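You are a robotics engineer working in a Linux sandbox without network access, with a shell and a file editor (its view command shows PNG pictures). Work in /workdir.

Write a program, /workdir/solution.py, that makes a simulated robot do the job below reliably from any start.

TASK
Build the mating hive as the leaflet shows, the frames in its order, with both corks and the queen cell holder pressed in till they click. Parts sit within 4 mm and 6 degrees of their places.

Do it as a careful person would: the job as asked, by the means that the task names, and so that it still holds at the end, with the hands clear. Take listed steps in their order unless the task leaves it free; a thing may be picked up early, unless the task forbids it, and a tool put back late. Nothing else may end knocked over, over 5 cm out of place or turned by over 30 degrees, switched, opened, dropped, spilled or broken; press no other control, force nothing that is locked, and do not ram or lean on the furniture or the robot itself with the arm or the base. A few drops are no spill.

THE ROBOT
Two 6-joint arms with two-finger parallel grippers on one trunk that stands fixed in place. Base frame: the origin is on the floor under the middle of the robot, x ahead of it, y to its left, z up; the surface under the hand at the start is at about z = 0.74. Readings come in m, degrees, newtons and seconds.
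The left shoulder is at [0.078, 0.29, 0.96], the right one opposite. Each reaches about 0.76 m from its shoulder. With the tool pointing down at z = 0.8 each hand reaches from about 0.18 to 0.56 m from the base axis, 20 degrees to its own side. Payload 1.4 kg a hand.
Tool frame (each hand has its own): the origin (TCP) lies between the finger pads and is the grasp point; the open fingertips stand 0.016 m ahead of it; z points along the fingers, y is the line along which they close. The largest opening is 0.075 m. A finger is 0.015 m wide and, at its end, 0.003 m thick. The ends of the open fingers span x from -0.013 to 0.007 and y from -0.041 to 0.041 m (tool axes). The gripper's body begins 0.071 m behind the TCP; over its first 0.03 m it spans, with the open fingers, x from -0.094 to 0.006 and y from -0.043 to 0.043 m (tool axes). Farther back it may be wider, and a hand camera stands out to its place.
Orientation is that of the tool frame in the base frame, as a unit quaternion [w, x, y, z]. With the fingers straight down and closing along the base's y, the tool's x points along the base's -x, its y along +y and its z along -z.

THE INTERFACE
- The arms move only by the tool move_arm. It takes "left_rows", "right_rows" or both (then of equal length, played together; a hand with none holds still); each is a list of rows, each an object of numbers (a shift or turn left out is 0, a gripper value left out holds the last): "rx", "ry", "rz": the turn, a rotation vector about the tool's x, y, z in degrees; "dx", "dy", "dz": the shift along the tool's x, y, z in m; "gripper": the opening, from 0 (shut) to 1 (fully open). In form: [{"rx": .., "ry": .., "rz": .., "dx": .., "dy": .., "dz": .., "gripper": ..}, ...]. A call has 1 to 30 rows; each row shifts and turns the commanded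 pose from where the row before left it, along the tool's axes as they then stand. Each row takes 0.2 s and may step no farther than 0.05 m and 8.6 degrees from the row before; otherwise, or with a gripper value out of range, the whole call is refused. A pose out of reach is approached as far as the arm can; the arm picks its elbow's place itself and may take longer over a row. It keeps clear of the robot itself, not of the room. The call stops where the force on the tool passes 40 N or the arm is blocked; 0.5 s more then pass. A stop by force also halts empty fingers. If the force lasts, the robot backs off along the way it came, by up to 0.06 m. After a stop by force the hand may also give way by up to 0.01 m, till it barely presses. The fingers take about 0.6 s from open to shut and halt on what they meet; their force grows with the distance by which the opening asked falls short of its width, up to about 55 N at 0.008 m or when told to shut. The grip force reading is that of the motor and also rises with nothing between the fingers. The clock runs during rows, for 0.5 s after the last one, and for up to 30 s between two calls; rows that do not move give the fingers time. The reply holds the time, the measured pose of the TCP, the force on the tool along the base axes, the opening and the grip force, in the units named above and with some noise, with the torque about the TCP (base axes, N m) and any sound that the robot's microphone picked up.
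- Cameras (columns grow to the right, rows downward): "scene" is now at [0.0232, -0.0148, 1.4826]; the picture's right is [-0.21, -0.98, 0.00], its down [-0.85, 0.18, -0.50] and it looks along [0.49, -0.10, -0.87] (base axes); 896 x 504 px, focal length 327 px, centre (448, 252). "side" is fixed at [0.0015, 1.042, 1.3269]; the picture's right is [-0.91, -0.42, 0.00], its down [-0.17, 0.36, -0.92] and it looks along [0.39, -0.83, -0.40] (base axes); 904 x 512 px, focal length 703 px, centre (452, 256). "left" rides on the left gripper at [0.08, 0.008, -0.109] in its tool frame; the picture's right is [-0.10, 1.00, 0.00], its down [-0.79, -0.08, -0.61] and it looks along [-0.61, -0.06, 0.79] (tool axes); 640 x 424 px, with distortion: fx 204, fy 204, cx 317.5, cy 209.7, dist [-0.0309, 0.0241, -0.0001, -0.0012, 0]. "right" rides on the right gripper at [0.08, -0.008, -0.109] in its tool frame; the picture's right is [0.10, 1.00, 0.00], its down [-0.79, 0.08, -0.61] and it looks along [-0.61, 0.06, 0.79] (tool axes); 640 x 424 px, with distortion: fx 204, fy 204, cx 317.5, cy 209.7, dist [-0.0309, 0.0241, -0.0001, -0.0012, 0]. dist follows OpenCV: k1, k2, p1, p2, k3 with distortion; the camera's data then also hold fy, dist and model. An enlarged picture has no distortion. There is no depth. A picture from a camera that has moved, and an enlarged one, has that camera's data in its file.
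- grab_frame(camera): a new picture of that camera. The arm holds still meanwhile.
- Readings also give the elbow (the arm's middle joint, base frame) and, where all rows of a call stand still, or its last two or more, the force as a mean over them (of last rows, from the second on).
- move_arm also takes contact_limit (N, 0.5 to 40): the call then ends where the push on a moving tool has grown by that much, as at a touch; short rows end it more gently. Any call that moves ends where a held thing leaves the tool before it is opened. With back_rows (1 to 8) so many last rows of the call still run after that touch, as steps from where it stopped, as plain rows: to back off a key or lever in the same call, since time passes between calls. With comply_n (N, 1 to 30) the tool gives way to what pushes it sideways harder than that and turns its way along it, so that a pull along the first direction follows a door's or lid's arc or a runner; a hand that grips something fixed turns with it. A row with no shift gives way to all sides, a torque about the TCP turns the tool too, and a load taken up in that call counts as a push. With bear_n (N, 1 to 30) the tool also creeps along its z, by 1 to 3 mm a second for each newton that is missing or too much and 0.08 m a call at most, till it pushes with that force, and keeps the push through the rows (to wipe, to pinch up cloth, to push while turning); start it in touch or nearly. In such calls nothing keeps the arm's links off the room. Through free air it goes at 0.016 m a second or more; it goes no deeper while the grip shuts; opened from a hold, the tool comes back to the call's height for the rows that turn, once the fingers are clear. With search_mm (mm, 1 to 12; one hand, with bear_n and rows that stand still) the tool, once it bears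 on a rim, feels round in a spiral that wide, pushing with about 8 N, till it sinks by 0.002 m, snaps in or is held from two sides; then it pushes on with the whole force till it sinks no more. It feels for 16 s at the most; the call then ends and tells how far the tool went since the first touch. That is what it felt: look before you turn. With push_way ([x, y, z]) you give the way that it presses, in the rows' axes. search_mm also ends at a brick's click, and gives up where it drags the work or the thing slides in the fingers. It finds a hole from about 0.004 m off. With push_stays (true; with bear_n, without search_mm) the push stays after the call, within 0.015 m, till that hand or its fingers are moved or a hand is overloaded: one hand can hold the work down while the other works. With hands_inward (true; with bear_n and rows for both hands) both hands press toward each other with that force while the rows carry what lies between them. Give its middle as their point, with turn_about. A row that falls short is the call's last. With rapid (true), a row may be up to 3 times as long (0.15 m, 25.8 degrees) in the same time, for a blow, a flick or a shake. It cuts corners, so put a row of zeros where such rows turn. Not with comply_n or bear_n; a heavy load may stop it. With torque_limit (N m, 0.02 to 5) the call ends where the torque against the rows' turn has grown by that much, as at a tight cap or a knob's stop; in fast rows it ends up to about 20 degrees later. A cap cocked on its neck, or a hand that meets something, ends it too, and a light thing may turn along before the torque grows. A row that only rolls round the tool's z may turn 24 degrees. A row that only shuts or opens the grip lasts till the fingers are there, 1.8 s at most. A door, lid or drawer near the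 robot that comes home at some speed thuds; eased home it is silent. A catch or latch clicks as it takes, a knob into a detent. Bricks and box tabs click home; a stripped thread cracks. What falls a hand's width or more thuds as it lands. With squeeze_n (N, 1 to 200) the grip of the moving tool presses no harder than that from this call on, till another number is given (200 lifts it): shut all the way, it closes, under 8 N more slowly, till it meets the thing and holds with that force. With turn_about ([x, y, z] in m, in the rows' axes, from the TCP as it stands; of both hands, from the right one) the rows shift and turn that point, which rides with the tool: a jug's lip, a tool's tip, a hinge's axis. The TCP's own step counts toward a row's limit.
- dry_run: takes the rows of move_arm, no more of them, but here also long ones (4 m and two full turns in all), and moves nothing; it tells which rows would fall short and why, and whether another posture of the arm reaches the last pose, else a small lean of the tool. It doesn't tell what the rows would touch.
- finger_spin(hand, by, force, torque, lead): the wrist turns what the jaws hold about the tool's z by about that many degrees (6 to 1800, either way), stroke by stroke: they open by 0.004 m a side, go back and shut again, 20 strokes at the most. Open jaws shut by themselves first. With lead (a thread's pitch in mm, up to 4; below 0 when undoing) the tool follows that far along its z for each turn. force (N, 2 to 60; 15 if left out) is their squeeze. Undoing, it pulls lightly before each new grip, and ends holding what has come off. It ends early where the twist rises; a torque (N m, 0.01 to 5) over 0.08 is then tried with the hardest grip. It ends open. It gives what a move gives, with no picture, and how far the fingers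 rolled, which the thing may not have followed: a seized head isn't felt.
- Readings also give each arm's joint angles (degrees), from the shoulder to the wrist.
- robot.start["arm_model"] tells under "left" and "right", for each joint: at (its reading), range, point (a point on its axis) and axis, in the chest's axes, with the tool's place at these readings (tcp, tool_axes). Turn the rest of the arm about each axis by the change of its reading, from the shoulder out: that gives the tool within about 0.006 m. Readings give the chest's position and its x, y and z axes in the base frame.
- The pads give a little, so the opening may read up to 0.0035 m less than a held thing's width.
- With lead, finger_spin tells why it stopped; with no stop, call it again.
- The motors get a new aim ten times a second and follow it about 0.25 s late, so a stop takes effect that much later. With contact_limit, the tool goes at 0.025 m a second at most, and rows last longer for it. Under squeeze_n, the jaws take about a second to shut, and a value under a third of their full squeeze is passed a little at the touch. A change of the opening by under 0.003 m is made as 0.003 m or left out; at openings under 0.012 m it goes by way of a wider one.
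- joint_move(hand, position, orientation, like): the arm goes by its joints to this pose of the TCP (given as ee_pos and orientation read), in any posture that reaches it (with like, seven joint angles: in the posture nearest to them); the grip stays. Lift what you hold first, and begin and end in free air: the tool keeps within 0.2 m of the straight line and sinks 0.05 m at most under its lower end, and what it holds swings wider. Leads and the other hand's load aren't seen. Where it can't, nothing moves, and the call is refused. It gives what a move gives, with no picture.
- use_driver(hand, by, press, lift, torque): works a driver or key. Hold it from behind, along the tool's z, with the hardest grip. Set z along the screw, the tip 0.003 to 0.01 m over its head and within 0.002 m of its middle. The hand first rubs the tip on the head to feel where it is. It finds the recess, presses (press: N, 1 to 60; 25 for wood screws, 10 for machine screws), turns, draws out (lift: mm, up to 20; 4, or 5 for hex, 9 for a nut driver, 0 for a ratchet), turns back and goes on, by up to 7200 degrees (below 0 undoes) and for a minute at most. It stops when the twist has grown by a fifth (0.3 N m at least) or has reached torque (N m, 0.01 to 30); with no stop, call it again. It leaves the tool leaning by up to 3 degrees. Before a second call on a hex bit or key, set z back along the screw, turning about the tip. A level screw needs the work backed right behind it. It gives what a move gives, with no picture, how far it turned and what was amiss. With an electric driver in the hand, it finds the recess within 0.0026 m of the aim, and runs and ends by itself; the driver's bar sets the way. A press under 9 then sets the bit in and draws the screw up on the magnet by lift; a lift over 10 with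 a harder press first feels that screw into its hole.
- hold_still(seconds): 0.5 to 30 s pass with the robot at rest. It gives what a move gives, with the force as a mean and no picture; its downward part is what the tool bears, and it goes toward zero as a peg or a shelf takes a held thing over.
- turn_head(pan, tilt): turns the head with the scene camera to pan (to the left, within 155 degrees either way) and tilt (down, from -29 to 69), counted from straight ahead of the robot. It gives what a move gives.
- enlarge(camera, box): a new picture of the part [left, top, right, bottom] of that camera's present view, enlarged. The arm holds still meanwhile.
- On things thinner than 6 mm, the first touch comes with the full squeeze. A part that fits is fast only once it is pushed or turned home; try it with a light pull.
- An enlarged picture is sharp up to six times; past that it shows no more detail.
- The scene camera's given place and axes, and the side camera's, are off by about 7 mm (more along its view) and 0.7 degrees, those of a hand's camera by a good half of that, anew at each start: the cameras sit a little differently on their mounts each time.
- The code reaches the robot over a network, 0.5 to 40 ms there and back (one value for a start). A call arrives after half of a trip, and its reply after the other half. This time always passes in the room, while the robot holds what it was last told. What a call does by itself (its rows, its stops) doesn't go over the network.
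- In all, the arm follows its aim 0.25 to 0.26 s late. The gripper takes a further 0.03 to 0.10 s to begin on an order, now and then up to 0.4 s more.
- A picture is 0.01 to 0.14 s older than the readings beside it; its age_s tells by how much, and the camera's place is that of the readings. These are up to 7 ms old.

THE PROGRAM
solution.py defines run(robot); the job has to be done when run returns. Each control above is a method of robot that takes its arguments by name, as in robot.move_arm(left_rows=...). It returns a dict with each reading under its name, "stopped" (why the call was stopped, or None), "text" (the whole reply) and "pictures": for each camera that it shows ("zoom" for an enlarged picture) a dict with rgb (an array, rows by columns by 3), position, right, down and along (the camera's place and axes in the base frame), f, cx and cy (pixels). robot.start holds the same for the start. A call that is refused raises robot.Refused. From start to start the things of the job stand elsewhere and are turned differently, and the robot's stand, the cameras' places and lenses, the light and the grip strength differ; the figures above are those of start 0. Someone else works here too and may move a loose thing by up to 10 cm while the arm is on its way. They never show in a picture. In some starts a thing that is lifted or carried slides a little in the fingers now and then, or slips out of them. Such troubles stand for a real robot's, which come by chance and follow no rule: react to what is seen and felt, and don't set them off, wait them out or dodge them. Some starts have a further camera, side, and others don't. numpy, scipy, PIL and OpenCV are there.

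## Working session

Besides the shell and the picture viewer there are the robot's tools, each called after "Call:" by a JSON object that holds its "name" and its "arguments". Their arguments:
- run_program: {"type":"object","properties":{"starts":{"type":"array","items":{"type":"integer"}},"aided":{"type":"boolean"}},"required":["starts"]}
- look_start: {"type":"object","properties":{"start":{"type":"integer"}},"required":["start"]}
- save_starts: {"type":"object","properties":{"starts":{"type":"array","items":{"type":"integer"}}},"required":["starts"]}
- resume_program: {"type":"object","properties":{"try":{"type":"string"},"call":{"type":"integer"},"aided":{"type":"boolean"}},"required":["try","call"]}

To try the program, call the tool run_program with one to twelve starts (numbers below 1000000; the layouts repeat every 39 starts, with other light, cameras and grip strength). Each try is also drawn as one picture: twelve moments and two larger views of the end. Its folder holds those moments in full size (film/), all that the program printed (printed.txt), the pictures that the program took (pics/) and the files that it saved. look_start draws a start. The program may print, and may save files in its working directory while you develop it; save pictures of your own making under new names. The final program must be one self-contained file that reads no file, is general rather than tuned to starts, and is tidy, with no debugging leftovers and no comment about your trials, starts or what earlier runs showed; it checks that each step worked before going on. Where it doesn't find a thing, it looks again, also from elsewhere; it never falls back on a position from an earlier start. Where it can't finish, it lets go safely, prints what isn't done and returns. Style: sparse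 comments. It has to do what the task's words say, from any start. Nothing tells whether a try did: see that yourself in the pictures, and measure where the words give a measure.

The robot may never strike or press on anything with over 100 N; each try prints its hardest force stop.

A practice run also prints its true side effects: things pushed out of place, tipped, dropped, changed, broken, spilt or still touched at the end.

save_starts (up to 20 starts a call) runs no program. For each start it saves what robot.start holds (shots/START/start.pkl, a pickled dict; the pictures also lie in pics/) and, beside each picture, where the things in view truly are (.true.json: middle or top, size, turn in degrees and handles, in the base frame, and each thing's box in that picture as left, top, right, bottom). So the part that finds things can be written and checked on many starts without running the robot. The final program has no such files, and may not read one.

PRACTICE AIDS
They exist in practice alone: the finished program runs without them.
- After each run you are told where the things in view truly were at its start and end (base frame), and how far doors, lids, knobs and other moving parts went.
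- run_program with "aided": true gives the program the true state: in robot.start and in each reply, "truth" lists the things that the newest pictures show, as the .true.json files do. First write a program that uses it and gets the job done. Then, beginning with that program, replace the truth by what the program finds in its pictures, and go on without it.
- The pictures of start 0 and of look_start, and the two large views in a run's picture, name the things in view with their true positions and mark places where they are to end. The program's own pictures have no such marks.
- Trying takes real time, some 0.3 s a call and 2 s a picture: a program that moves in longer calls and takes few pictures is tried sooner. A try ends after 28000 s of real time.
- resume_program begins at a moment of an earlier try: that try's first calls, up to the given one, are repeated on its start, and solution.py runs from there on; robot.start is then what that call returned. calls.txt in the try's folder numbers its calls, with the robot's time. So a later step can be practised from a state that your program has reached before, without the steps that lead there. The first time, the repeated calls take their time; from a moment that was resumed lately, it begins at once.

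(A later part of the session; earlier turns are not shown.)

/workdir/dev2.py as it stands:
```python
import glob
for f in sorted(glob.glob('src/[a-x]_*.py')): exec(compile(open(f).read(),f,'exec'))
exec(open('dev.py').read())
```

```bash
cd /workdir && cat src/h_plan.py src/i_arm.py
```

```text
# ---------------------------------------------------------------- grips and plans

def round_spots(z, width):
    return [((0, 0, z), (np.cos(a), np.sin(a), 0), width, 8, 0) for a in np.arange(6) * np.pi / 6]


def frame_spots(body):
    return ([((x, 0, z), Y, body, 4.5, abs(x) / 60 + (z - 74) / 6) for x in range(-42, 43, 14) for z in (74, 77.5)]
            + [((56 * s, 0, 74), axis, width, 4.5, 2.5) for s in BOTH for axis, width in ((Y, 10), (Z, 12))])


def end_spots(*across):
    return ([((x, 0, 82), Y, 10, 7, abs(x) / 40) for x in (-32, -16, 0, 16, 32)]
            + [((37 * s, 0, z), Y, 10, 7, 1) for s in BOTH for z in (12, 50)] + [((0, -11.5, z), X, 48, 5, 2) for z in (18, 30)]
            + [((x * s, 0, z), X, width, 7, 2) for s in BOTH for x, z, width in across])


SLIDE_SPOTS = ([((0, -11, 54), X, 13.8, 6, 0), ((0, -11, 54), Z, 16, 6, 0.3), ((0, 0, 31), Z, 62, 5, 1.5)]
               + [((0, 0, z), X, 36, 7, 0.8) for z in (12, 26, 40, 54)]
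               + [((x, 0, z), Y, 3, 7, 0.3) for x, z in ((0, 9), (9, 12), (-9, 12), (10, 30), (-10, 30))])

# Where a part can be pinched: the point, the line of closing, the width, the room left beside each finger and a cost.
SPOTS = {
    'side wall': ([((28 * k, 0, 83), Y, 10, 7, abs(k) * 0.5) for k in range(-3, 4)]
                  + [((28 * k, 0, z), X, 16.4, 3.3, 1.5 + abs(k) * 0.4 + (z - 85) / 3) for k in range(-3, 4) for z in (85, 86.5, 88)]
                  + [((103 * s, 0, 50), Y, 10, 7, 2) for s in BOTH] + [((x, 0, 11), Y, 10, 7, 1) for x in (-50, 0, 50)]),
    'entrance wall': end_spots((30.25, 4, 34.5)), 'vent wall': end_spots((29.25, 27, 36.5)),
    'entrance slide': SLIDE_SPOTS, 'vent slide': SLIDE_SPOTS, 'feeder': frame_spots(20),
    **dict.fromkeys(('honey frame', 'dark frame', 'wax frame', 'dummy'), frame_spots(15)),
    'crown board': [((42 * s, 0, 22), (np.cos(a), np.sin(a), 0), 18, 8, 2 * np.sin(a) ** 2) for s in BOTH for a in np.arange(6) * np.pi / 6],
    'cork': round_spots(14, 24) + [((0, 0, 10.4), Z, 20.8, 8, 1)], 'holder': round_spots(8.5, 21.6),
    'roof': [((x, 0, 62), Y, 20, 9, abs(x) / 30) for x in range(-60, 61, 20)],
}
WEIGHT = {'side wall': 1.0, 'entrance wall': 0.5, 'vent wall': 0.5, 'crown board': 0.9, 'roof': 2.0, **dict.fromkeys(BAR_PAINT, 0.4)}
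SMALL = ('entrance slide', 'vent slide', 'cork', 'holder')
STAND_OFF = 35


class Holds:
    """Ways to hold a part: tool poses in its frame, the widths, the openings that clear it, and costs."""

    def __init__(self, G, width, opening, cost):
        self.G, self.width, self.opening, self.cost = np.asarray(G), np.asarray(width), np.asarray(opening), np.asarray(cost, float)

    def __len__(self):
        return len(self.cost)

    def __getitem__(self, i):
        return Holds(self.G[i], self.width[i], self.opening[i], self.cost[i])

    def plus(self, cost):
        """Those that stay possible with an added cost, the cheapest first."""
        total = self.cost + cost
        return Holds(self.G, self.width, self.opening, total)[np.argsort(total)[:np.isfinite(total).sum()]]


@functools.cache
def grips(name):
    shape, rows = SHAPES[name], []
    for point, axis, width, room, cost in SPOTS[name]:
        first = tool_pose(np.array(point) * MM, -Z if axis[2] == 0 else Y, np.array(axis))
        manners = [(4, room, 0), (8.5, room, 0.4), (12, room, 0.7)] + [(13.5, 3.5, 2)] * (name in SMALL)
        for flip, angle, (depth, room, fine) in itertools.product((0, 180), range(0, 360, 15), manners):
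            rows.append((first @ turn(Y, angle) @ turn(Z, flip) @ at(0, 0, -depth), width * MM, (width + 2 * room) * MM, cost + fine))
    holds = Holds(*zip(*rows))
    pts = np.hstack([FINE.at(holds.G, holds.width + 3 * MM), FINE.at(holds.G, holds.opening), FINE.at(holds.G @ at(0, 0, -15), holds.opening)])
    near = np.all((pts > shape.low - MM) & (pts < shape.high + MM), -1)
    hit = np.zeros(near.shape, bool)
    hit[near] = np.min([s.depth(pts[near]) for s in shape.hard], 0) < 0.9 * MM
    return holds[~hit.any(1)]


@functools.cache
def outline(name):
    return dots(SHAPES[name], 12, 0)[0]


@functools.cache
def stations():
    """Poses in mid air at which a part may pass from hand to hand."""
    rng = np.random.default_rng(0)
    n = 3000
    S = np.tile(np.eye(4), (n, 1, 1))
    lean = Rotation.from_rotvec(rng.standard_normal((n, 3)) * rng.choice([0.15, 0.5, 2], (n, 1)))
    S[:, :3, :3] = (lean * Rotation.from_rotvec(np.outer(rng.uniform(0, 2 * np.pi, n), Z))).as_matrix()
    S[:, :3, 3] = rng.uniform((0.28, -0.12, 0.92), (0.48, 0.12, 1.08), (n, 3))
    return S


class Plan:
    """The next thing to do with a part: the hold to take on it, and then where to bring it."""

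    def __init__(self, cost=np.inf, chain=None, hold=None, kind=None, S=None, taker=None, take=None):
        self.cost, self.chain, self.hold, self.kind, self.S, self.taker, self.take = cost, chain, hold, kind, S, taker, take


def cheapest(plans):
    return min(plans, key=lambda p: p.cost, default=Plan())


def some_of(holds):
    """For each arm, a mixed choice of its better holds."""
    return [(c, h[np.argsort(h.cost + np.random.default_rng(0).uniform(0, 2, len(h)))[:40]]) for c, h in holds.items()]


class Planner:
    """Finds a way to bring a part to one of its places, directly, from hand to hand or by way of the table."""

    def __init__(self, chains, room, name, places, way_in, top):
        self.chains, self.room, self.name, self.places, self.way_in, self.top = chains, room, name, np.array(places), way_in, top

    def strain(self, chain, holds, S, way):
        """The joints along a way and at the stand-off, and the cost of reach and weight, for pairs of holds and poses."""
        T = S @ holds.G
        Ts = np.stack([T, T @ at(0, 0, -STAND_OFF / 2), T @ at(0, 0, -STAND_OFF)] + [pose(d) @ T for d in way], 1)
        q, room = chain.solve(Ts)
        q, room = q.reshape(len(T), -1, 6), room.reshape(len(T), -1).min(1)
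        lever = (S[:, :3, :3] @ (SHAPES[self.name].centre - holds.G[:, :3, 3])[..., None])[..., 0]
        twist = np.abs(np.sum(np.cross(lever, Z) * T[:, :3, 1], 1)) * WEIGHT.get(self.name, 0)
        cost = 0.25 * (16 - room).clip(0) ** 2 / 12 + twist / 0.03 + 1.2 * (1 + T[:, 2, 2])
        return q, np.where((room > 3) & (np.abs(q - q[:, :1]).max((1, 2)) < 60), cost, np.inf)

    def rate(self, chain, holds, poses, way):
        """The cost of each hold (rows) on the part at each pose (columns)."""
        i, j = np.indices((len(holds), len(poses))).reshape(2, -1)
        if not len(i):
            return np.zeros((len(holds), len(poses)))
        q, cost = self.strain(chain, holds[i], poses[j], way)
        for grade, fine in ((0, np.inf), (1, 1.0)):
            left = np.flatnonzero(np.isfinite(cost))
            for k in range(q.shape[1]):
                good = self.room.clear(chain, q[left, k], (holds.opening if k < 3 else holds.width)[i[left]], grade)
                cost[left[~good]] += fine
                left = left[good]
        return cost.reshape(len(holds), -1)

    def direct(self, chain, holds):
        cost = holds.cost[:, None] + self.rate(chain, holds, self.places, self.way_in)
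        if not len(holds):
            return Plan()
        i, j = np.unravel_index(cost.argmin(), cost.shape)
        return Plan(cost[i, j], chain, holds[i], 'place', self.places[j])

    def hand_over(self, giver, gives, taker, takes, enough=5):
        marks = np.array([(0, 0, 5), (-44, 0, -100), (-44, 0, -140), (75, 0, -120), (-45, 0, -50)]) * MM, np.array([7, 48, 34, 24, 26]) * MM
        i, j = np.nonzero(apart(placed(gives.G, marks[0])[:, None], marks[1], placed(takes.G, marks[0])[None], marks[1]) > 0)
        plans = []
        for k in np.argsort(gives.cost[i] + takes.cost[j])[:1500]:
            give, take = gives[i[k]], takes[j[k]]
            for hull, share in ((COARSE, 0.15), (FINE, 0.3)):
                a, b = [hull.at([h.G, h.G @ at(0, 0, -22)], h.opening).reshape(-1, 3) for h in (give, take)]
                spare = apart(a, np.tile(share * hull.size, 2), b, np.tile(share * hull.size, 2)) / MM
                if spare < 2:
                    break
            else:
                plans.append(self.meet(giver, give, taker, take))
                plans[-1].cost += max(0, 10 - spare) / 4
                if sum(np.isfinite(p.cost) for p in plans) >= enough or len(plans) > 10 * enough:
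                    break
        return cheapest(plans)

    def meet(self, giver, give, taker, take):
        S = stations() @ pose(-SHAPES[self.name].centre)
        qs, cost = [], 4 + give.cost + take.cost + (1 - S[:, 2, 2]) * WEIGHT.get(self.name, 0)
        for chain, hold in ((giver, give), (taker, take)):
            q, c = self.strain(chain, hold[None], S, ())
            qs.append(q)
            cost = cost + 0.5 * c
        k = np.argsort(cost)[:30]
        k = k[np.isfinite(cost[k])]
        for chain, hold, q in zip((giver, taker), (give, take), qs):
            k = k[self.room.clear(chain, q[k, 0], hold.opening, 3, carry(inv(hold.G), outline(self.name)))]
            k = k[self.room.clear(chain, q[k, 2], hold.opening, 3)]
        if len(k):
            (a, ra), (b, rb) = balls(giver, qs[0][k, 0], give.opening), balls(taker, qs[1][k, 0], take.opening)
            k = k[np.minimum(apart(a[:, :13], ra[:13], b, rb), apart(a, ra, b[:, :13], rb[:13])) > 0.03]
        return Plan(cost[k[0]], giver, give, 'hand over', S[k[0]], taker, take) if len(k) else Plan()

    def by_table(self, starts, ends, rest):
        rng = np.random.default_rng(0)
        S = np.array([pose((*rng.uniform((0.23, -0.55), (0.55, 0.45)), TABLE_Z), turn(Z, rng.uniform(0, 360))) @ rest for _ in range(2500)])
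        pts = placed(S, outline(self.name))
        S = S[self.room.bare(pts) & np.all(pts[..., :2] @ self.top[:, :2].T + self.top[:, 2] < 0, (1, 2))]
        S = S[np.argsort(np.abs(S[:, 1, 3]) + rng.uniform(0, 0.4, len(S)))[:150]]
        up = [0.03 * Z]
        after = np.min([(h.cost[:, None] + self.rate(c, h, S, up)).min(0, initial=np.inf) for c, h in some_of(ends)], 0)
        S, after = S[np.argsort(after)[:60]], np.sort(after)[:60]
        plans = []
        for chain, holds in some_of(starts):
            cost = 5 + 2 * ('wall' in self.name) + holds.cost[:, None] + self.rate(chain, holds, S, up) + after
            if cost.size:
                i, j = np.unravel_index(cost.argmin(), cost.shape)
                plans.append(Plan(cost[i, j], chain, holds[i], 'set down', S[j]))
        return cheapest(plans)

    def picks(self, T, way_out):
        every = grips(self.name)
        return {c: every.plus(self.rate(c, every, T[None], way_out)[:, 0]) for c in self.chains}

    def plan(self, starts):
        """The best plan that begins with one of these holds, listed by arm."""
        best = cheapest(self.direct(c, h[:150]) for c, h in starts.items())
        least = min((h.cost[0] for h in starts.values() if len(h)), default=np.inf)
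        if best.cost <= least + 5:
            return best
        every = grips(self.name)
        ends = {c: every.plus(self.rate(c, every, self.places, self.way_in).min(1)) for c in self.chains}
        other = dict(zip(self.chains, self.chains[::-1]))
        plans = [best]
        if 'slide' not in self.name:
            plans.append(self.by_table(starts, ends, rests(self.name)[0][0].T))
        if self.name not in ('crown board', 'roof', 'cork', 'holder'):
            plans += [self.hand_over(c, h, other[c], ends[other[c]]) for c, h in starts.items()]
        if not np.isfinite(cheapest(plans).cost):
            for c, holds in starts.items():
                plans += self.there_and_back(c, holds, other[c], every, ends[c])
        return cheapest(plans)

    def there_and_back(self, chain, holds, helper, every, ends):
        plans = []
        order = np.argsort(every.cost + np.random.default_rng(0).uniform(0, 1.5, len(every)))
        for k in order[:60 if len(holds) and len(ends) else 0]:
            first = self.hand_over(chain, holds[:40], helper, every[[k]], 1)
            if np.isfinite(first.cost):
                first.cost += self.hand_over(helper, every[[k]], chain, ends[:60], 1).cost
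                plans += [first] * int(np.isfinite(first.cost))
            if len(plans) > 3:
                break
        return plans


# ---------------------------------------------------------------- moving an arm

PARKED = np.array([-110.0, 0, 65, 85, 90, 0])
MARKS = np.array([(0, 0, 16), (-95, 0, -50), (95, 0, -130), (-44, 0, -166)]) * MM
STILL = {'dx': 0.0}


class Snag(Exception):
    """A step didn't go as it should."""


def route(chain, room, start, goal, width, load, other):
    """Joint angles to pass through on a clear way, which keeps the more distance the farther it is from its ends."""
    marks = np.vstack([MARKS, load[::max(1, len(load) // 8)]])
    ends = placed(chain.forward(np.array([start, goal]))[0], marks)

    def free(q, ease):
        T = chain.forward(q)[0]
        away = np.linalg.norm(placed(T, marks)[:, None] - ends, axis=-1).max(-1).min(-1) / ease
        grade = np.digitize(away, (0.025, 0.05, 0.09))
        good = room.clear(chain, q, width, grade, load if len(load) else None) & np.all((q > Q_LOW) & (q < Q_HIGH), 1)
        good[good] = apart(*balls(chain, q[good], width, load[::3]), *other) > np.array([-0.02, -0.005, 0.01, 0.03])[grade[good]]
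        return good | (away < 0.008)

    def farthest(a, b, ease):
        """How much of the way from a to b is clear, from 0 to 1."""
        sweep = np.linalg.norm(np.diff(placed(chain.forward(np.linspace(a, b, 5))[0], marks), axis=0), axis=-1).max(1).sum()
        s = np.linspace(0, 1, int(sweep / 0.009) + 3)
        for some in np.split(np.arange(1, len(s)), [4, 14, 40]):
            good = free(a + s[some, None] * (b - a), ease) if len(some) else np.ones(1, bool)
            if not good.all():
                return s[some[good.argmin()] - 1]
        return 1

    def length(path):
        return np.linalg.norm(np.diff(path, axis=0) * (1, 1, 0.8, 0.6, 0.5, 0.3), axis=-1).sum(0)

    def shortened(path, ease):
        k = next(k for k in range(len(path) - 1, 0, -1) if k == 1 or farthest(path[0], path[k], ease) == 1)
        return path[:1] + (shortened(path[k:], ease) if k < len(path) - 1 else path[k:])

    if farthest(start, goal, 1) == 1:
        return [start, goal]
    rng = np.random.default_rng(0)
    trees, found = ([[start]], [[goal]]), []
    for k in range(1500):
        ease = 1 + k // 300 * 0.6
        mine, theirs = trees[k % 2], trees[1 - k % 2]
        branch = mine[rng.integers(len(mine))]
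        T, far = chain.forward(branch[-1])[0][0], rng.uniform(0.04, 0.14)
        if k % 6 < 2 or k < 8:
            step = Z * rng.uniform(0.2, 1) - T[:3, 2] * rng.uniform(0, 1) * (k > 1) + rng.normal(0, min(0.03 * k, 0.5), 3)
            aim = chain.solve(shifted(T, far * unit(step)))[0][0]
        else:
            aim = branch[-1] + far * (rng.normal(0, 130, 6) - (0, 130, 0, 0, 0, 0)) + (theirs[0][0] - branch[-1]) * rng.uniform(-0.7, 0.7, 6).clip(0)
        share = farthest(branch[-1], aim, ease)
        if share > 0.2:
            mine.append(branch + [branch[-1] + (aim - branch[-1]) * share * 0.9])
            for match in sorted(theirs, key=lambda t: length([mine[-1][-1], t[-1]]) + 0.3 * length(t))[:2]:
                if farthest(mine[-1][-1], match[-1], ease) == 1:
                    found.append(shortened((mine[-1] + match[::-1])[::1 - 2 * (k % 2)], ease))
        if len(found) > 3 or found and k > 100:
            return min(found, key=length)
    raise Snag('no clear way for the %s arm' % chain.hand)


class Arm(Chain):
    """An arm: q is what its joints read, aim what they are told, T where its tool truly is, and load what it holds at G."""

    def __init__(self, robot, hand):
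        super().__init__(hand)
        self.robot, self.other = robot, None
        self.q, self.load, self.G, self.lost, self.opening = None, None, None, False, 0.075
        self.note(robot.start)
        self.aim = self.q
        self.eye = inv(self.T) @ View(robot.start['pictures'][hand]).told

    def note(self, reply):
        read = pose(reply[self.hand + '_ee_pos'], Rotation.from_quat(np.roll(reply[self.hand + '_orientation'], -1)).as_matrix())
        q = arm_solve(self.hand, read)[0][0]
        if self.q is not None and np.linalg.norm(q - self.q) > 0.1:
            self.travel(np.linalg.norm(q - self.q))
        self.q, self.width, self.force = q, reply[self.hand + '_gripper_width'], np.array(reply[self.hand + '_contact_force'])
        self.update()

    def update(self):
        self.T = self.forward(self.q)[0][0]
        if self.load is not None:
            self.load.T = self.T @ inv(self.G)

    def play(self, qs, extra=(STILL,), **options):
        """Sends the joints through qs, one row each. Returns what the robot said."""
        Ts = arm_chain(self.hand, np.vstack([self.aim, *qs]))[0]
        steps = [inv(a) @ b for a, b in zip(Ts, Ts[1:])]
        rows = [dict(zip(('dx', 'dy', 'dz', 'rx', 'ry', 'rz'), np.r_[D[:3, 3], np.degrees(rotvec(D))].tolist())) for D in steps] + list(extra)
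        said, self.lost = '', False
        for some in np.array_split(np.arange(len(rows)), (len(rows) + 29) // 30):
            reply = self.robot.move_arm(**{self.hand + '_rows': [rows[i] for i in some]}, **options)
            said += reply['text']
            self.note(reply)
            self.other.note(reply)
            if reply['stopped']:
                self.aim, self.lost = self.q, 'left the tool' in reply['stopped']
                raise Snag(reply['stopped'])
        self.aim = qs[-1] if len(qs) else self.aim
        return said

    def rows(self, qs, pace):
        """Thins out a dense path to rows of at most pace metres."""
        qs = np.asarray(qs)
        pts = placed(arm_chain(self.hand, qs)[0], np.vstack([np.eye(3), -np.eye(3)]) * 0.25)
        count = np.r_[0, np.cumsum(np.linalg.norm(np.diff(pts, axis=0), axis=-1).max(1) / pace + 1e-9)]
        ticks = np.linspace(0, count[-1], int(count[-1]) + 2)[1:]
        return list(np.column_stack([np.interp(ticks, count, joint) for joint in qs.T]))

    def shake(self, q, size):
        """Rows of a dying shake, which leaves the joints in the middle of their friction and play."""
        return [q + size * a * np.array([1, -0.7, 0.7, 1, 1, 1.3]) for a in np.repeat([1, -0.75, 0.55, -0.4, 0.27, -0.15, 0], 2)]

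    def follow(self, nodes):
        qs = []
        for a, b in zip(nodes, nodes[1:]):
            dense = np.linspace(a, b, 100)
            pts = placed(arm_chain(self.hand, dense)[0], MARKS)
            rest = np.minimum(*[np.linalg.norm(pts - end, axis=-1).max(1) for end in pts[[0, -1]]])
            qs += self.rows(dense, np.minimum(0.012 + 0.3 * rest[1:], 0.033))
        self.play(qs)
        self.aim = self.q

    def line(self, T, pace):
        """Rows for a straight move of the aim to a true pose."""
        start = self.forward(self.aim)[0][0]
        qs, spare = self.solve([blend(start, T, s) for s in np.linspace(0, 1, 12)])
        if spare[-1] < -4 or np.abs(np.diff(qs, axis=0)).max() > 25:
            raise Snag('out of reach of the %s arm' % self.hand)
        return self.rows(np.vstack([self.aim, qs[1:]]), pace)

    def glide(self, T, pace=0.008, shake=0.0):
        qs = self.line(T, pace)
        self.play(qs + (self.shake(qs[-1], shake) if shake else []))
        if shake:
            self.aim = self.q

    def grip(self, *widths):
        self.play([], [{'gripper': float(np.clip(w / 0.075, 0, 1))} for w in widths] + [STILL])

    def body(self):
        """The gripper and its load, as things that hide others."""
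        return gripper(self.T, self.width) + [self.load] * (self.load is not None)

    def carried(self):
        return np.zeros((0, 3)) if self.load is None else carry(inv(self.G), outline(self.load.name))

    def picture(self, pts, least=250):
        """An enlarged picture from the hand's camera that takes in these points."""
        lens = self.robot.start['pictures'][self.hand]
        size = np.array(lens['rgb'].shape[1::-1])
        local = carry(inv(self.T @ self.eye), pts)
        px = (local[:, :2] / local[:, 2:].clip(0.02) * lens['f'] + (lens['cx'], lens['cy'])).clip(0, size)
        half = size / 2 * np.clip(np.max((np.ptp(px, axis=0) + 40) / size), least / size[0], 0.96)
        middle = ((px.min(0) + px.max(0)) / 2).clip(half, size - half)
        view = View(self.robot.enlarge(camera=self.hand, box=[int(v) for v in (*middle - half, *middle + half)])['pictures']['zoom'])
        view.T = self.T @ self.eye
        return view

    def find_fingers(self):
        """Finds how the camera truly sits, from the outline of the open fingers."""
        view = self.picture(carry(self.T, np.array([(0, 55, 16), (0, -55, 16), (0, 0, -35)]) * MM))
        fingers, roots = gripper(self.T, self.width, FINGER_FACE)[:2], Thing('', Shape([block((-100, 8), 170, (-80, -40), 'black')]), self.T)
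        if merit_of(fit([view], fingers, [roots], [Unknown([view], view.T[:3, 3], leeway(3.2, 0.25))])) < 0.7:
            return False
        self.eye = inv(self.T) @ view.T
        return True
```

```bash
cd /workdir && cat src/j_job.py src/z_debug.py build.py lg.sh t_dry.py
```

```text
# ---------------------------------------------------------------- the work

class Builder:
    def __init__(self, robot):
        self.robot, self.world = robot, World()
        self.arms = [Arm(robot, hand) for hand in HANDS]
        self.arms[0].other, self.arms[1].other = self.arms[::-1]

    # ------------------------------------------------------------ moving and looking

    def go(self, arm, q):
        other = arm.other
        room = self.world.room([arm.load, other.load])
        centres, radii = balls(other, other.q, other.width, other.carried())
        arm.follow([arm.aim] + route(arm, room, arm.q, q, arm.width, arm.carried(), (centres, radii))[1:])

    def reach(self, arm, T):
        q, spare = arm.solve(T)
        if spare[0] < -4:
            raise Snag('out of reach of the %s arm' % arm.hand)
        self.go(arm, q[0])

    def park(self, arm):
        if np.abs(arm.q - PARKED).max() > 5:
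            self.go(arm, PARKED)

    def overview(self):
        for arm in self.arms:
            self.park(arm)
        self.robot.turn_head(pan=-8, tilt=57)
        view = mosaic([self.robot.enlarge(camera='scene', box=[left, top, left + 304, top + 171])['pictures']['zoom']
                       for top in (84, 249) for left in (0, 296, 592)])
        view.T = view.told @ self.world.level
        return view

    def look(self, arm, pts, target=None, slack=(4, 2)):
        """Looks at some points and corrects the arms, the load and the things. Returns how well each thing fits."""
        view, world, other = arm.picture(pts), self.world, arm.other
        own, others = arm.body(), other.body()
        fixed = [t for t in world.known([arm.load, other.load]) if t.name != 'leaflet']
        near = [t for t in fixed if np.linalg.norm(t.centre - pts.mean(0)) < t.shape.radius + 0.5 * np.linalg.norm(np.ptp(pts, axis=0)) + 0.2]
        everything = near + own + others + [t for t in world.known() if t.name == 'leaflet']

        def match(things, unknowns, most=500, wide=True):
            return fit([view], things, [t for t in everything if t not in things], unknowns, most, wide, 3 if wide else 1)

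        eye = Unknown([view] + own, arm.T[:3, 3], arm.ways(arm.q))
        match(near, [eye], 200)
        unknowns = [eye] + [Unknown(world.family(b), b.centre, b.ways()) for b in near if b.base is None and b is not target]
        if target is not None and target is other.load:
            unknowns.append(Unknown(others, other.T[:3, 3], np.hstack([other.ways(other.q), leeway(3, 1)])))
            match([target], unknowns[-1:])
        elif target is not None:
            for u in unknowns:
                u.leave(target)
            ways = leeway(*slack) if target.loose else leeway((slack[0], slack[0], 0), (0, 0, slack[1]))
            kin = world.family(target) if target.base is None else [target]
            match(kin, [Unknown(kin, target.centre, ways)])
            unknowns.append(Unknown(kin, target.centre, ways / 2))
        shares = match(near + [target] * (target is not None and target not in near), unknowns, wide=False)
        if arm.load is not None:
            tool = own[2].T
            shares.update(match([arm.load], [Unknown([arm.load], tool[:3, 3], leeway((3, 0.4, 3), (0.7, 4, 0.7), tool))], 700))
            arm.G = inv(arm.load.T) @ tool
        if target is not None and target is other.load:
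            other.learn(other.q, others[2].T, unknowns[-1].doubt)
        arm.learn(arm.q, own[2].T, eye.doubt)
        arm.update()
        other.update()
        return shares

    def calibrate(self, arm):
        self.park(arm.other)
        x, side = self.world['hive'].T[0, 3], SIDE[arm.hand]
        down = turn(Y, 180)
        arm.grip(0.075)
        for k, T in enumerate((pose((0.5 * x + 0.09, 0.2 * side, 1.0), down),
                               pose((x - 0.12, -0.08 + 0.2 * side, 0.98), turn(Z, -45 * side) @ turn(Y, -15) @ down),
                               pose((x - 0.1, -0.08 + 0.16 * side, 0.97), turn(Z, 10 * side) @ turn(Y, -25) @ down))):
            self.reach(arm, T)
            if k == 0:
                arm.find_fingers()
            self.look(arm, carry(arm.T, [(0.08, 0.3, 0.2), (0.08, -0.3, 0.2), (0, 0, 0.016)]))

    # ------------------------------------------------------------ taking and setting

    def close_on(self, arm, part, hold):
        """Brings the open fingers round a part by sight and shuts them."""
        arm.opening = hold.opening
        arm.grip(hold.opening)
        self.reach(arm, part.T @ hold.G @ at(0, 0, -STAND_OFF))
        for back, within in ((STAND_OFF, 4), (STAND_OFF * 0.6, 1.5), (0, 2), (0, 2)):
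            if back != STAND_OFF:
                arm.glide(part.T @ hold.G @ at(0, 0, -back), shake=0.5 if back else 0)
            share, n = self.look(arm, self.focus(arm, part, part.T), part)[part]
            if share < 0.45 or n < 15:
                raise Snag('the %s is not where it was' % part.name)
            if not back and gap(arm.T, part.T @ hold.G)[0] < within * MM:
                break
        G = inv(part.T) @ arm.T
        arm.grip(hold.width + 2 * MM, hold.width - 3 * MM, 0, 0)
        if not -5 * MM < arm.width - hold.width < 4 * MM:
            raise Snag('the fingers missed the %s' % part.name)
        return pose(G[:3, 3] + hold.G[:3, 1] * ((hold.G[:3, 3] - G[:3, 3]) @ hold.G[:3, 1]), tool_pose(0 * Z, G[:3, 2] - hold.G[:3, 1] * (G[:3, 2] @ hold.G[:3, 1]), hold.G[:3, 1]))

    @staticmethod
    def focus(arm, part, T):
        corners = np.vstack([carry(S, part.shape.corners) for S in (part.T, T)])
        tips = carry(arm.T, np.array([(0, 40, 16), (0, -40, 16), (20, 0, 50)]) * MM)
        return np.vstack([corners[(corners - arm.T[:3, 3]) @ arm.T[:3, 0] > -0.04], tips])

    def pick(self, arm, part, hold):
        self.park(arm.other)
        way = way_out(part)
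        arm.G = self.close_on(arm, part, hold)
        arm.load, arm.hold, arm.source, part.base = part, hold, (part.base, part.T), None
        arm.glide(shifted(arm.T, way[-1]))
        self.look(arm, self.focus(arm, part, part.T))

    def let_go(self, arm):
        part, hold = arm.load, arm.hold
        arm.glide(arm.T)
        arm.grip(hold.width + 2 * MM, hold.opening)
        arm.load = None
        arm.glide(arm.T @ at(0, 0, -STAND_OFF))
        return part

    def hand_over(self, arm, plan):
        part, taker = arm.load, plan.taker
        self.reach(arm, plan.S @ arm.G)
        self.look(arm, self.focus(arm, part, part.T))
        taker.G = self.close_on(taker, part, plan.take)
        self.let_go(arm)
        taker.load, taker.hold, taker.source = part, plan.take, arm.source
        taker.update()
        self.park(arm)
        self.look(taker, self.focus(taker, part, part.T))

    def set_down(self, arm, S):
        part = arm.load
        self.reach(arm, shifted(S, 0.03 * Z) @ arm.G)
        self.look(arm, self.focus(arm, part, S))
        arm.glide(shifted(S, 0.006 * Z) @ arm.G, shake=0.5)
        self.look(arm, self.focus(arm, part, S))
        arm.glide(shifted(S, -0.004 * Z) @ arm.G, 0.002)
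        self.let_go(arm)
        part.T = S
        self.look(arm, self.focus(arm, part, S), part)

    @staticmethod
    def above(part, place):
        """How far the part's highest corner is above where it belongs."""
        return (carry(part.T, part.shape.corners) - carry(place, part.shape.corners))[:, 2].max() / MM

    def insert(self, arm, parent, local):
        part = arm.load
        name, gate = part.name, GATE.get(part.name, DEPTH[part.name])

        def place(height=0.0, x=0.0, y=0.0):
            return parent.T @ local @ at(x, y, height)

        def see():
            self.look(arm, self.focus(arm, part, place()), parent, (2, 1))

        lean = 1.2 * ('slide' in name)
        self.reach(arm, place(DEPTH[name] + 10, 0, -8 * lean) @ arm.G)
        see()
        if gate < DEPTH[name]:
            arm.glide(place(DEPTH[name] + 6) @ arm.G)
        for attempt in range(6):
            for _ in range(3):
                arm.glide(place(gate + 4, 0, -2 * lean) @ arm.G, shake=0.5)
                see()
                if np.abs(carry(part.T, part.shape.corners) - carry(place(gate + 4, 0, -2 * lean), part.shape.corners))[:, :2].max() < 2 * MM:
                    break
            size = min(2.0 + 0.8 * attempt, 4.5)
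            t = np.arange(22 + 6 * attempt)
            path = [place(max(gate + 3 - k, gate - 5), size * np.sin(k * 0.41), lean + size * np.sin(k * np.pi / 3)) @ arm.G for k in t]
            arm.play(list(arm.solve(path + [place(gate - 5, 0, lean) @ arm.G])[0]))
            see()
            if self.above(part, place()) < gate - 1.5:
                break
        else:
            raise Snag('the %s does not go in' % name)
        for attempt in range(12):
            height = self.above(part, place())
            goal = max(height - 25, -3)
            arm.glide(place(goal) @ arm.G, 0.005)
            if self.above(part, place()) > max(goal, 0) + 5 or goal < 0:
                see()
                if self.above(part, place()) < 2:
                    break
                height = max(self.above(part, place()) - 6, -3)
                arm.play(list(arm.solve([place(height, 2 * np.sin(k * 0.41), 2 * np.sin(k * np.pi / 3)) @ arm.G for k in range(16)])[0]))
        self.let_go(arm)
        part.base = self.world['hive']
        self.look(arm, self.focus(arm, part, place()), part, (1.5, 1))
        return gap(part.T, place())

    def bring(self, part, parent, local):
        for attempt in range(6):
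            places = alike(part.name, parent.T @ local)
            planner = Planner(self.arms, self.world.room([part]), part.name, places, way_in(part.name), self.world.top())
            arm = next((a for a in self.arms if a.load is part), None)
            if arm is None:
                plan = planner.plan(planner.picks(part.T, way_out(part)))
            else:
                plan = planner.plan({arm: Holds([arm.G], [arm.hold.width], [arm.hold.opening], [0])})
            if not np.isfinite(plan.cost):
                raise Snag('no way to handle the %s' % part.name)
            if arm is None:
                self.pick(plan.chain, part, plan.hold)
            elif plan.kind == 'hand over':
                self.hand_over(arm, plan)
            elif plan.kind == 'set down':
                self.set_down(arm, plan.S)
            else:
                return self.insert(arm, parent, inv(parent.T) @ plan.S)

    def begin(self):
        for arm in self.arms:
            arm.glide(shifted(arm.T, Z * max(0, 1.0 - arm.T[2, 3])))
        view = self.overview()
        self.world.survey(view)
        self.world.search(view)
        for arm in self.arms:
            self.calibrate(arm)

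    def recover(self):
        """Clears the hands away and takes stock."""
        for arm in self.arms:
            part = arm.load
            if part is not None and (arm.lost or arm.width < arm.hold.width - 5 * MM):
                arm.load, part.sure, (part.base, part.T) = None, False, arm.source
            if arm.load is None and np.abs(arm.q - PARKED).max() > 5:
                arm.grip(max(arm.width, arm.opening))
                arm.glide(arm.T @ at(0, 0, -STAND_OFF))
        if not any(arm.load for arm in self.arms):
            self.world.review(self.overview())

    def step(self, name, local):
        for attempt in range(4):
            try:
                return self.try_step(name, local)
            except Snag as snag:
                print(name, snag)
                self.recover()
        raise Snag('gave up')

    def try_step(self, name, local):
        world, hive = self.world, self.world['hive']
        parts = [a.load for a in self.arms if a.load] or [t for t in world.known() if t.name == name and t.base is not hive]
        if not parts:
            raise Snag('the %s is not to be seen' % name)
        part = min(parts, key=lambda t: np.linalg.norm(t.centre - carry(hive.T @ local, 0 * Z)))
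        parent = world[PARENT.get(name, 'hive')]
        if parent is not hive:
            local = inv(dict(STEPS)[parent.name]) @ local
            if parent.name == 'crown board' and parent.T[:3, 0] @ hive.T[:3, 0] < 0:
                local = turn(Z, 180) @ local
        self.bring(part, parent, local)

    def build(self):
        self.begin()
        for name, local in STEPS:
            self.step(name, local)


def run(robot):
    Builder(robot).build()
"""build.py [final] | [last=N] [skip=a,b] [ck=path] [extra=file]"""
import sys,glob,zlib,base64
a=dict(x.split('=') if '=' in x else (x,1) for x in sys.argv[1:])
s=''.join(open(f).read() for f in sorted(glob.glob('src/[a-x]_*.py')))
if 'final' not in a:
    s+=open('z_debug.py').read()
    s+='\nLAST=%s\nSKIP=[%s]\n'%(a.get('last',99),a.get('skip',''))
    if 'ck' in a:
        import pickle
        st=pickle.load(open(a['ck'],'rb'))
        for h in st['lens']: st['lens'][h]['rgb']=st['lens'][h]['rgb']*0
        print('resume at call',st['n'])
        s+='import zlib,base64\nCKPT=zlib.decompress(base64.b85decode(%r))\n'%base64.b85encode(zlib.compress(pickle.dumps(st)))
    else: s+='CKPT=None\n'
    if 'extra' in a: s+=open(a['extra']).read()
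compile(s,'solution.py','exec')
open('solution.py','w').write(s)
#!/bin/bash
# lg.sh run [from to] : summary, or details between call numbers
if [ -z "$2" ]; then grep -E 'STEP|RECOVER|REVIEW|INSERTED|STOPPED|TEXT|SKIPPED|END|NOTE' runs/$1/log.txt | sed -E 's/np.float64//g; s/([0-9]\.[0-9]{4})[0-9]+/\1/g; s/array//g' | cut -c1-${W:-170}
else awk -v a=$2 -v b=$3 '$1>=a && $1<=b' runs/$1/log.txt | sed -E 's/ +/ /g; s/\[ /[/g; s/ \]/]/g; s/-0\. /0 /g; s/-0\.\]/0]/g; s/\. / /g; s/ [0-9.]+s$//' | cut -c1-${W:-170}; fi
"""t_dry.py starts [first last] : kinematic run of the executor on saved worlds"""
exec(open('t_plan.py').read().split("if __name__")[0])
import traceback
class R:
    start=pickle.load(open('shots/3/start.pkl','rb'))
ST={'calls':0,'pics':0}
def play(self,qs,extra=(STILL,),**o):
    ST['calls']+=(len(qs)+len(extra)+29)//30
    if len(qs): self.aim=self.q=qs[-1]
    for e in extra:
        if 'gripper' in e: self.width=max(e['gripper']*0.075,getattr(self,'expect',0) if e['gripper']==0 or self.load is not None else 0)
    self.update(); return 'click'
Arm.play=play
def look(self,arm,pts,target=None,*a,**k):
    ST['pics']+=1
    return {t:(1,100) for t in self.world.things}
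Builder.look=look
_co=Builder.close_on
def close_on(self,arm,part,hold,*a,**k):
    arm.expect=hold.width; return _co(self,arm,part,hold,*a,**k)
Builder.close_on=close_on
_pl=Planner.plan;OUT=[]
def plan(self,*a,**k):
    global name
    name=self.name; p=_pl(self,*a,**k); OUT.append(desc(p)); return p
Planner.plan=plan
_ro=route;RT=[]
def route(*a):
    t=time.time();r=_ro(*a);RT.append((time.time()-t,len(r)));return r
def mk(s):
    b=Builder(R); b.world=mkworld(s)
    for a in b.arms: a.q=a.aim=PARKED; a.update()
    return b
if __name__=='__main__':
  for s in map(int,sys.argv[1].split(',')):
    b=mk(s);hive=b.world['hive'];print('== start',s,hive.T[:2,3])
    for k,(nm,P) in enumerate(STEPS):
        t0=time.time();OUT.clear();ST.update(calls=0,pics=0);err=''
        if not [t for t in b.world.things if t.name==nm and t.base is not hive]: continue
        try:
            if len(sys.argv)>2 and not int(sys.argv[2])<=k<=int(sys.argv[3]): raise KeyError
            b.try_step(nm,P)
        except (Snag,KeyError) as e:
            err='FAIL %s @%s'%(e,[f.name for f in traceback.extract_tb(e.__traceback__)][2:]) if isinstance(e,Snag) else None
            part=next((a.load for a in b.arms if a.load),None) or [t for t in b.world.things if t.name==nm and t.base is not hive][0]
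            for a in b.arms: a.load=None; a.q=a.aim=PARKED; a.update()
            part.T=hive.T@P;part.base=hive
        if k==18: print('   routes',len(RT),'max %.1f mean %.2f nodes %d'%(max(RT)[0],np.mean(RT,0)[0],np.max(RT,0)[1]));RT.clear()
        if err or err=='' and 'v' in os.environ: print('%-14s'%nm,' > '.join(OUT),ST['calls'],ST['pics'],'%.1fs'%(time.time()-t0),err,flush=True)cat: src/z_debug.py: No such file or directory
```

```bash
cd /workdir && cat z_debug.py t_plan.py t_look.py; ls; ls runs; ls runs/012_start8 | head -50
```

```text
# ======== dev only
import pickle, time, os, sys, traceback
from PIL import Image
np.set_printoptions(precision=1, suppress=True, linewidth=200)
LOG = open('log.txt', 'w'); T00 = time.time()
class Spy:
    def __init__(s, robot): s.r = robot; s.n = 0; s.start = robot.start; s.Refused = robot.Refused; s.last = robot.start
    def __getattr__(s, k):
        def f(**kw):
            s.n += 1; r = getattr(s.r, k)(**kw)
            if 'clock' in r and k not in ('enlarge', 'grab_frame'): s.last = r
            if r.get('truth'): s.truth = r['truth']
            if r.get('stopped'): log('STOPPED', r['stopped'])
            t = r.get('text', '')
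            for ln in t.split('\n'):
                if any(w in ln.lower() for w in ('sound', 'click', 'thud', 'heard', 'short', 'crack')): log('TEXT', ln[:200])
            return r
        return f
def log(*a): print('%4d' % SPY.n, *a, file=LOG, flush=True)
def draw(v, things, hiders=(), most=1500):
    im = v.rgb.copy()
    e = Edges(v, things, hiders, 4, most)
    if len(e.uv):
        f, s = e.match(np.zeros(len(e.uv)), 2)
        for (u, w), ok in zip(np.round(e.uv).astype(int), (np.abs(f) < 1.6) & (s > 0.15)):
            im[w:w + 2, u:u + 2] = (0, 255, 255) if ok else (255, 0, 255)
    return im
def d6(A, B):
    D = inv(A) @ B
    return np.r_[D[:3, 3] * 1e3, np.degrees(rotvec(D))]
def w6(A, B): return np.r_[(B - A)[:3, 3] * 1e3, np.degrees(rotvec(B @ inv(A)))]
def wrap(cls, name, before=None, after=None):
    f = getattr(cls, name)
    def g(*a, **k):
        c = before(*a, **k) if before else None
        r = f(*a, **k)
        if after: after(c, r, *a, **k)
        return r
    setattr(cls, name, g)
def _pic(c, r, arm, *a, **k): arm.lastview = r
wrap(Arm, 'picture', after=_pic)
def _b(b, arm, pts, target=None, *a, **k): return arm.T, arm.G, target and target.T, time.process_time(), state(b), (arm.hand, pts, target and b.world.things.index(target), a, k)
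def _a(c, r, b, arm, pts, target=None, *a, **k):
    sh = r; held = r.get(arm.load)
    s = 'look %s f%d arm%s m%.2f' % (arm.hand[0], arm.lastview.f, w6(c[0], arm.T), merit_of(sh) if sh else -1)
    if target is not None: s += ' | %s %.2f/%d %s' % (target.name, *sh.get(target, (0, 0)), w6(c[2], target.T))
    if arm.load is not None: s += ' | held %.2f/%d %s' % (*held, d6(c[1], arm.G))
    log(s, '%.1fs' % (time.process_time() - c[3]))
    Image.fromarray(draw(arm.lastview, [t for t in b.world.known() if t.name != 'leaflet'], gripper(arm.T, arm.width) + gripper(arm.other.T, arm.other.width))).save('o%04d.jpg' % SPY.n, quality=80)
    pickle.dump(dict(st=c[4], args=c[5], after=state(b), pic={**arm.lastview.pic, 'rgb': cv2.imencode('.png', arm.lastview.rgb)[1]}), open('l%04d.pkl' % SPY.n, 'wb'))
wrap(Builder, 'look', _b, _a)
wrap(View, '__init__', after=lambda c, r, v, pic: setattr(v, 'pic', {k: pic[k] for k in ('f', 'cx', 'cy', 'position', 'along', 'down')}))
def _g(c, r, arm, T, *a, **k): log('  glide', arm.hand[0], 'err', w6(T, arm.T), 'F', arm.force)
wrap(Arm, 'glide', after=_g)
wrap(Arm, 'grip', after=lambda c, r, arm, *w: log('  grip', arm.hand[0], np.array(w) * 1e3, '->%.1f' % (arm.width * 1e3)))
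wrap(Builder, 'go', lambda *a: time.process_time(), lambda c, r, b, arm, q: log('  go', arm.hand[0], q.round(0), 'qerr', arm.q - q, '%.1fs' % (time.process_time() - c)))
def _ab(c, r, part, place):
    log('  above %.1f' % r, d6(place, part.T))
_f = Builder.above
def _above(part, place):
    global _lastab
    r = _f(part, place)
    if r != globals().get('_lastab'): _ab(None, r, part, place)
    _lastab = r; return r
Builder.above = staticmethod(_above)
def _p(c, p, pl, starts):
    if np.isfinite(p.cost):
        G = p.hold.G; log('PLAN', pl.name, p.chain.hand, p.kind, '%.1f' % p.cost, carry(G, [0, 0, .008]) * 1e3, 'xyz'[np.abs(G[:3, 1]).argmax()], 'z', G[:3, 2], 'S', p.S[:3, 3] * 1e3, '%.1fs' % (time.process_time() - c))
    else: log('PLAN', pl.name, 'NONE', [len(h) for h in starts.values()])
wrap(Planner, 'plan', lambda *a: time.process_time(), _p)
wrap(Builder, 'insert', after=lambda c, r, *a: log('INSERTED', r))
wrap(Arm, 'find_fingers', lambda arm: arm.eye, lambda c, r, arm: log('fingers', r, d6(c, arm.eye)))
def _rv(c, r, w, view):
    log('REVIEW missing', w.missing(), [(t.name, t.centre * 1e3) for t in w.known() if t not in c or gap(c[t], t.T)[0] > 0.002])
    Image.fromarray(draw(view, w.known(), most=400)).save('r%04d.jpg' % SPY.n, quality=85)
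wrap(World, 'review', lambda w, v: {t: t.T for t in w.known()}, _rv)
wrap(Builder, 'recover', lambda b: log('RECOVER', traceback.format_exc().strip().split('\n')[-1], [f.name for f in traceback.extract_tb(sys.exc_info()[2]) if f.name != 'g']))
def state(b):
    w = b.world; idx = {id(t): i for i, t in enumerate(w.things)}
    return pickle.dumps(dict(things=[{**{k: v for k, v in t.__dict__.items() if k not in ('shape', 'base')}, 'base': idx.get(id(t.base))} for t in w.things],
              world={k: v for k, v in w.__dict__.items() if k != 'things'}, builder={k: v for k, v in b.__dict__.items() if k not in ('robot', 'world', 'arms')},
              arms=[{**{k: v for k, v in a.__dict__.items() if k not in ('robot', 'other', 'load', 'lastview', 'hold', 'source')}, 'load': idx.get(id(a.load)), 'hold': a.hold.__dict__ if a.load else None} for a in b.arms]))
def save(b, tag):
    pickle.dump(dict(st=state(b), lens={h: {**b.robot.start['pictures'][h]} for h in HANDS}, n=SPY.n, tag=tag), open('ck_%s.pkl' % tag, 'wb'))
def restore(b, st):
    st = pickle.loads(st); w = b.world; w.things = []
    for d in st['things']:
        t = Thing(d['name'], SHAPES[d['name']]); t.__dict__.update(d); w.things.append(t)
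    for t in w.things: t.base = None if t.base is None else w.things[t.base]
    w.__dict__.update(st['world']); b.__dict__.update(st['builder'])
    for a, d in zip(b.arms, st['arms']):
        a.__dict__.update(d)
        if a.load is not None: a.load = w.things[a.load]; a.hold = Holds(**a.hold)
def load(robot, st):
    robot.start = {**robot.start, 'pictures': st['lens']}
    b = Builder(robot); restore(b, st['st'])
    for a in b.arms: a.note(robot.start)
    return b
def run(robot):
    global SPY
    SPY = robot = Spy(robot)
    try:
        if CKPT:
            st = pickle.loads(CKPT); SPY.n = st['n']; b = load(robot, st); first = int(st['tag'])
        else:
            b = Builder(robot); b.begin(); first = 0
        for k, (name, local) in enumerate(STEPS):
            if k < first or k > LAST or k in SKIP: continue
            save(b, '%02d' % k); log('STEP', k, name, 'real %.0fs clock %.0f' % (time.time() - T00, SPY.last['clock']))
            try: b.step(name, local)
            except Snag:
                if any(a.load for a in b.arms) or 'wall' in name: raise
                log('SKIPPED', name)
        save(b, '%02d' % (LAST + 1)); log('END real %.0fs' % (time.time() - T00))
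    except Exception as e:
        log(traceback.format_exc()[-700:]); save(b, 'fail'); print('FAILED', repr(e)[:200])
exec(open('dev2.py').read())
WS=pickle.load(open('worlds.pkl','rb'))
def mkworld(s):
    w=World();w.things=[Thing(n,SHAPES[n],T) for n,T,b,sure in WS[s]]
    for t,(n,T,b,sure) in zip(w.things,WS[s]): t.base=w[b] if b else None
    return w
def gs(h):
    G=h.G;p=carry(G,[0,0,0.008])*1e3
    return '(%d,%d,%d)%s'%(*np.round(p),'xyz'[np.abs(G[:3,1]).argmax()])
def desc(p):
    if not np.isfinite(p.cost): return 'NONE'
    T=p.S@p.hold.G
    return '%s%s %s %.1f'%(p.chain.hand[0].upper(),gs(p.hold),p.kind,p.cost)+(' t%d r%d'%(np.degrees(np.arccos(-T[2,2])),p.chain.solve(pose(way_in(name)[-1])@T)[1][0]) if p.kind=='place' else '')
if __name__=='__main__':
  for s in map(int,sys.argv[1].split(',')):
    w=mkworld(s);chains=[Chain(h) for h in HANDS];hive=w['hive'];print('== start',s,hive.T[:2,3])
    for name,P in STEPS:
        t0=time.time();cands=[t for t in w.things if t.name==name and t.base is not hive]
        if not cands: continue
        part=cands[0]
        if len(sys.argv)<3 or any(k in name for k in sys.argv[2].split(',')):
          pl=Planner(chains,w.room([part]),name,alike(name,hive.T@P),way_in(name),w.top())
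          st=pl.picks(part.T,way_out(part));out=[]
          for _ in range(4):
            p=pl.plan(st);out.append(desc(p))
            if p.kind=='hand over': st={p.taker:Holds([p.take.G],[p.take.width],[p.take.opening],[0])}
            elif p.kind=='set down': st=pl.picks(p.S,[0.03*Z])
            else: break
            if not np.isfinite(p.cost): break
          if out==['NONE']: out.append('picks %s ends %s'%([len(h) for h in st.values()],[np.isfinite(pl.rate(c,grips(name),pl.places,pl.way_in).min(1)).sum() for c in chains]))
          print('%-14s'%name,' > '.join(out),'%.1fs'%(time.time()-t0),flush=True)
        part.T=hive.T@P;part.base=hive
exec(open('dev2.py').read())
zs=open('z_debug.py').read()
exec(zs[zs.index('def d6'):zs.index('def wrap')]);exec(zs[zs.index('def restore'):zs.index('def load(')])
class R:
    start=pickle.load(open('shots/3/start.pkl','rb'))
def getlook(path,after=False):
    d=pickle.load(open(path,'rb'));b=Builder(R);restore(b,d['after' if after else 'st'])
    pic={**d['pic'],'rgb':cv2.imdecode(d['pic']['rgb'],1)}
    arm=b.arms[HANDS.index(d['args'][0])];v=View(pic);v.T=arm.T@arm.eye
    return b,arm,v,d
def L(run,n,after=True): return getlook('runs/%s/l%04d.pkl'%(run,n),after)
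def crop(rgb,x,y,w,h,k=4): return cv2.resize(rgb[y:y+h,x:x+w],None,fx=k,fy=k,interpolation=cv2.INTER_CUBIC)
b0.pkl
b1.pkl
bp.py
build.py
dev.py
dev2.py
dims.py
kv.pkl
lg.sh
mont.py
pics
runs
shots
solution.py
src
src_old
start0
t_b2.py
t_bench.py
t_bundle.py
t_col.py
t_col2.py
t_dbg.py
t_dbg2.py
t_dim.py
t_dry.py
t_find.py
t_fing.py
t_fing2.py
t_fitdim.py
t_grip.py
t_hole.py
t_kin.py
t_log.py
t_look.py
t_mos.py
t_odds.py
t_plan.py
t_plat.py
t_tmp.py
t_world.py
v
w0.pkl
worlds.pkl
x1.py
x2.py
x3.py
x4.py
x5.py
x_common.py
z_debug.py
002_start0
003_start0
004_start0
005_start0
006_start1
006_start4
006_start5
006_start7
006_start8
006_start9
007_start0
007_start1
007_start2
007_start3
007_start4
007_start5
007_start6
007_start7
007_start8
007_start9
008_start0
008_start3
009_start0
010_start3
011_start0
011_start1
011_start8
012_start0
012_start1
012_start8
calls.txt
ck_00.pkl
ck_01.pkl
ck_02.pkl
ck_03.pkl
ck_04.pkl
ck_05.pkl
ck_06.pkl
ck_07.pkl
ck_08.pkl
ck_09.pkl
ck_10.pkl
ck_11.pkl
ck_12.pkl
ck_13.pkl
ck_14.pkl
ck_15.pkl
film
film.png
l0018.pkl
l0020.pkl
l0022.pkl
l0029.pkl
l0031.pkl
l0033.pkl
l0039.pkl
l0041.pkl
l0043.pkl
l0045.pkl
l0048.pkl
l0050.pkl
l0052.pkl
l0054.pkl
l0056.pkl
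l0058.pkl
l0060.pkl
l0063.pkl
l0065.pkl
l0068.pkl
l0070.pkl
l0073.pkl
l0079.pkl
l0082.pkl
l0085.pkl
l0088.pkl
l0091.pkl
l0094.pkl
l0097.pkl
l0100.pkl
l0105.pkl
```

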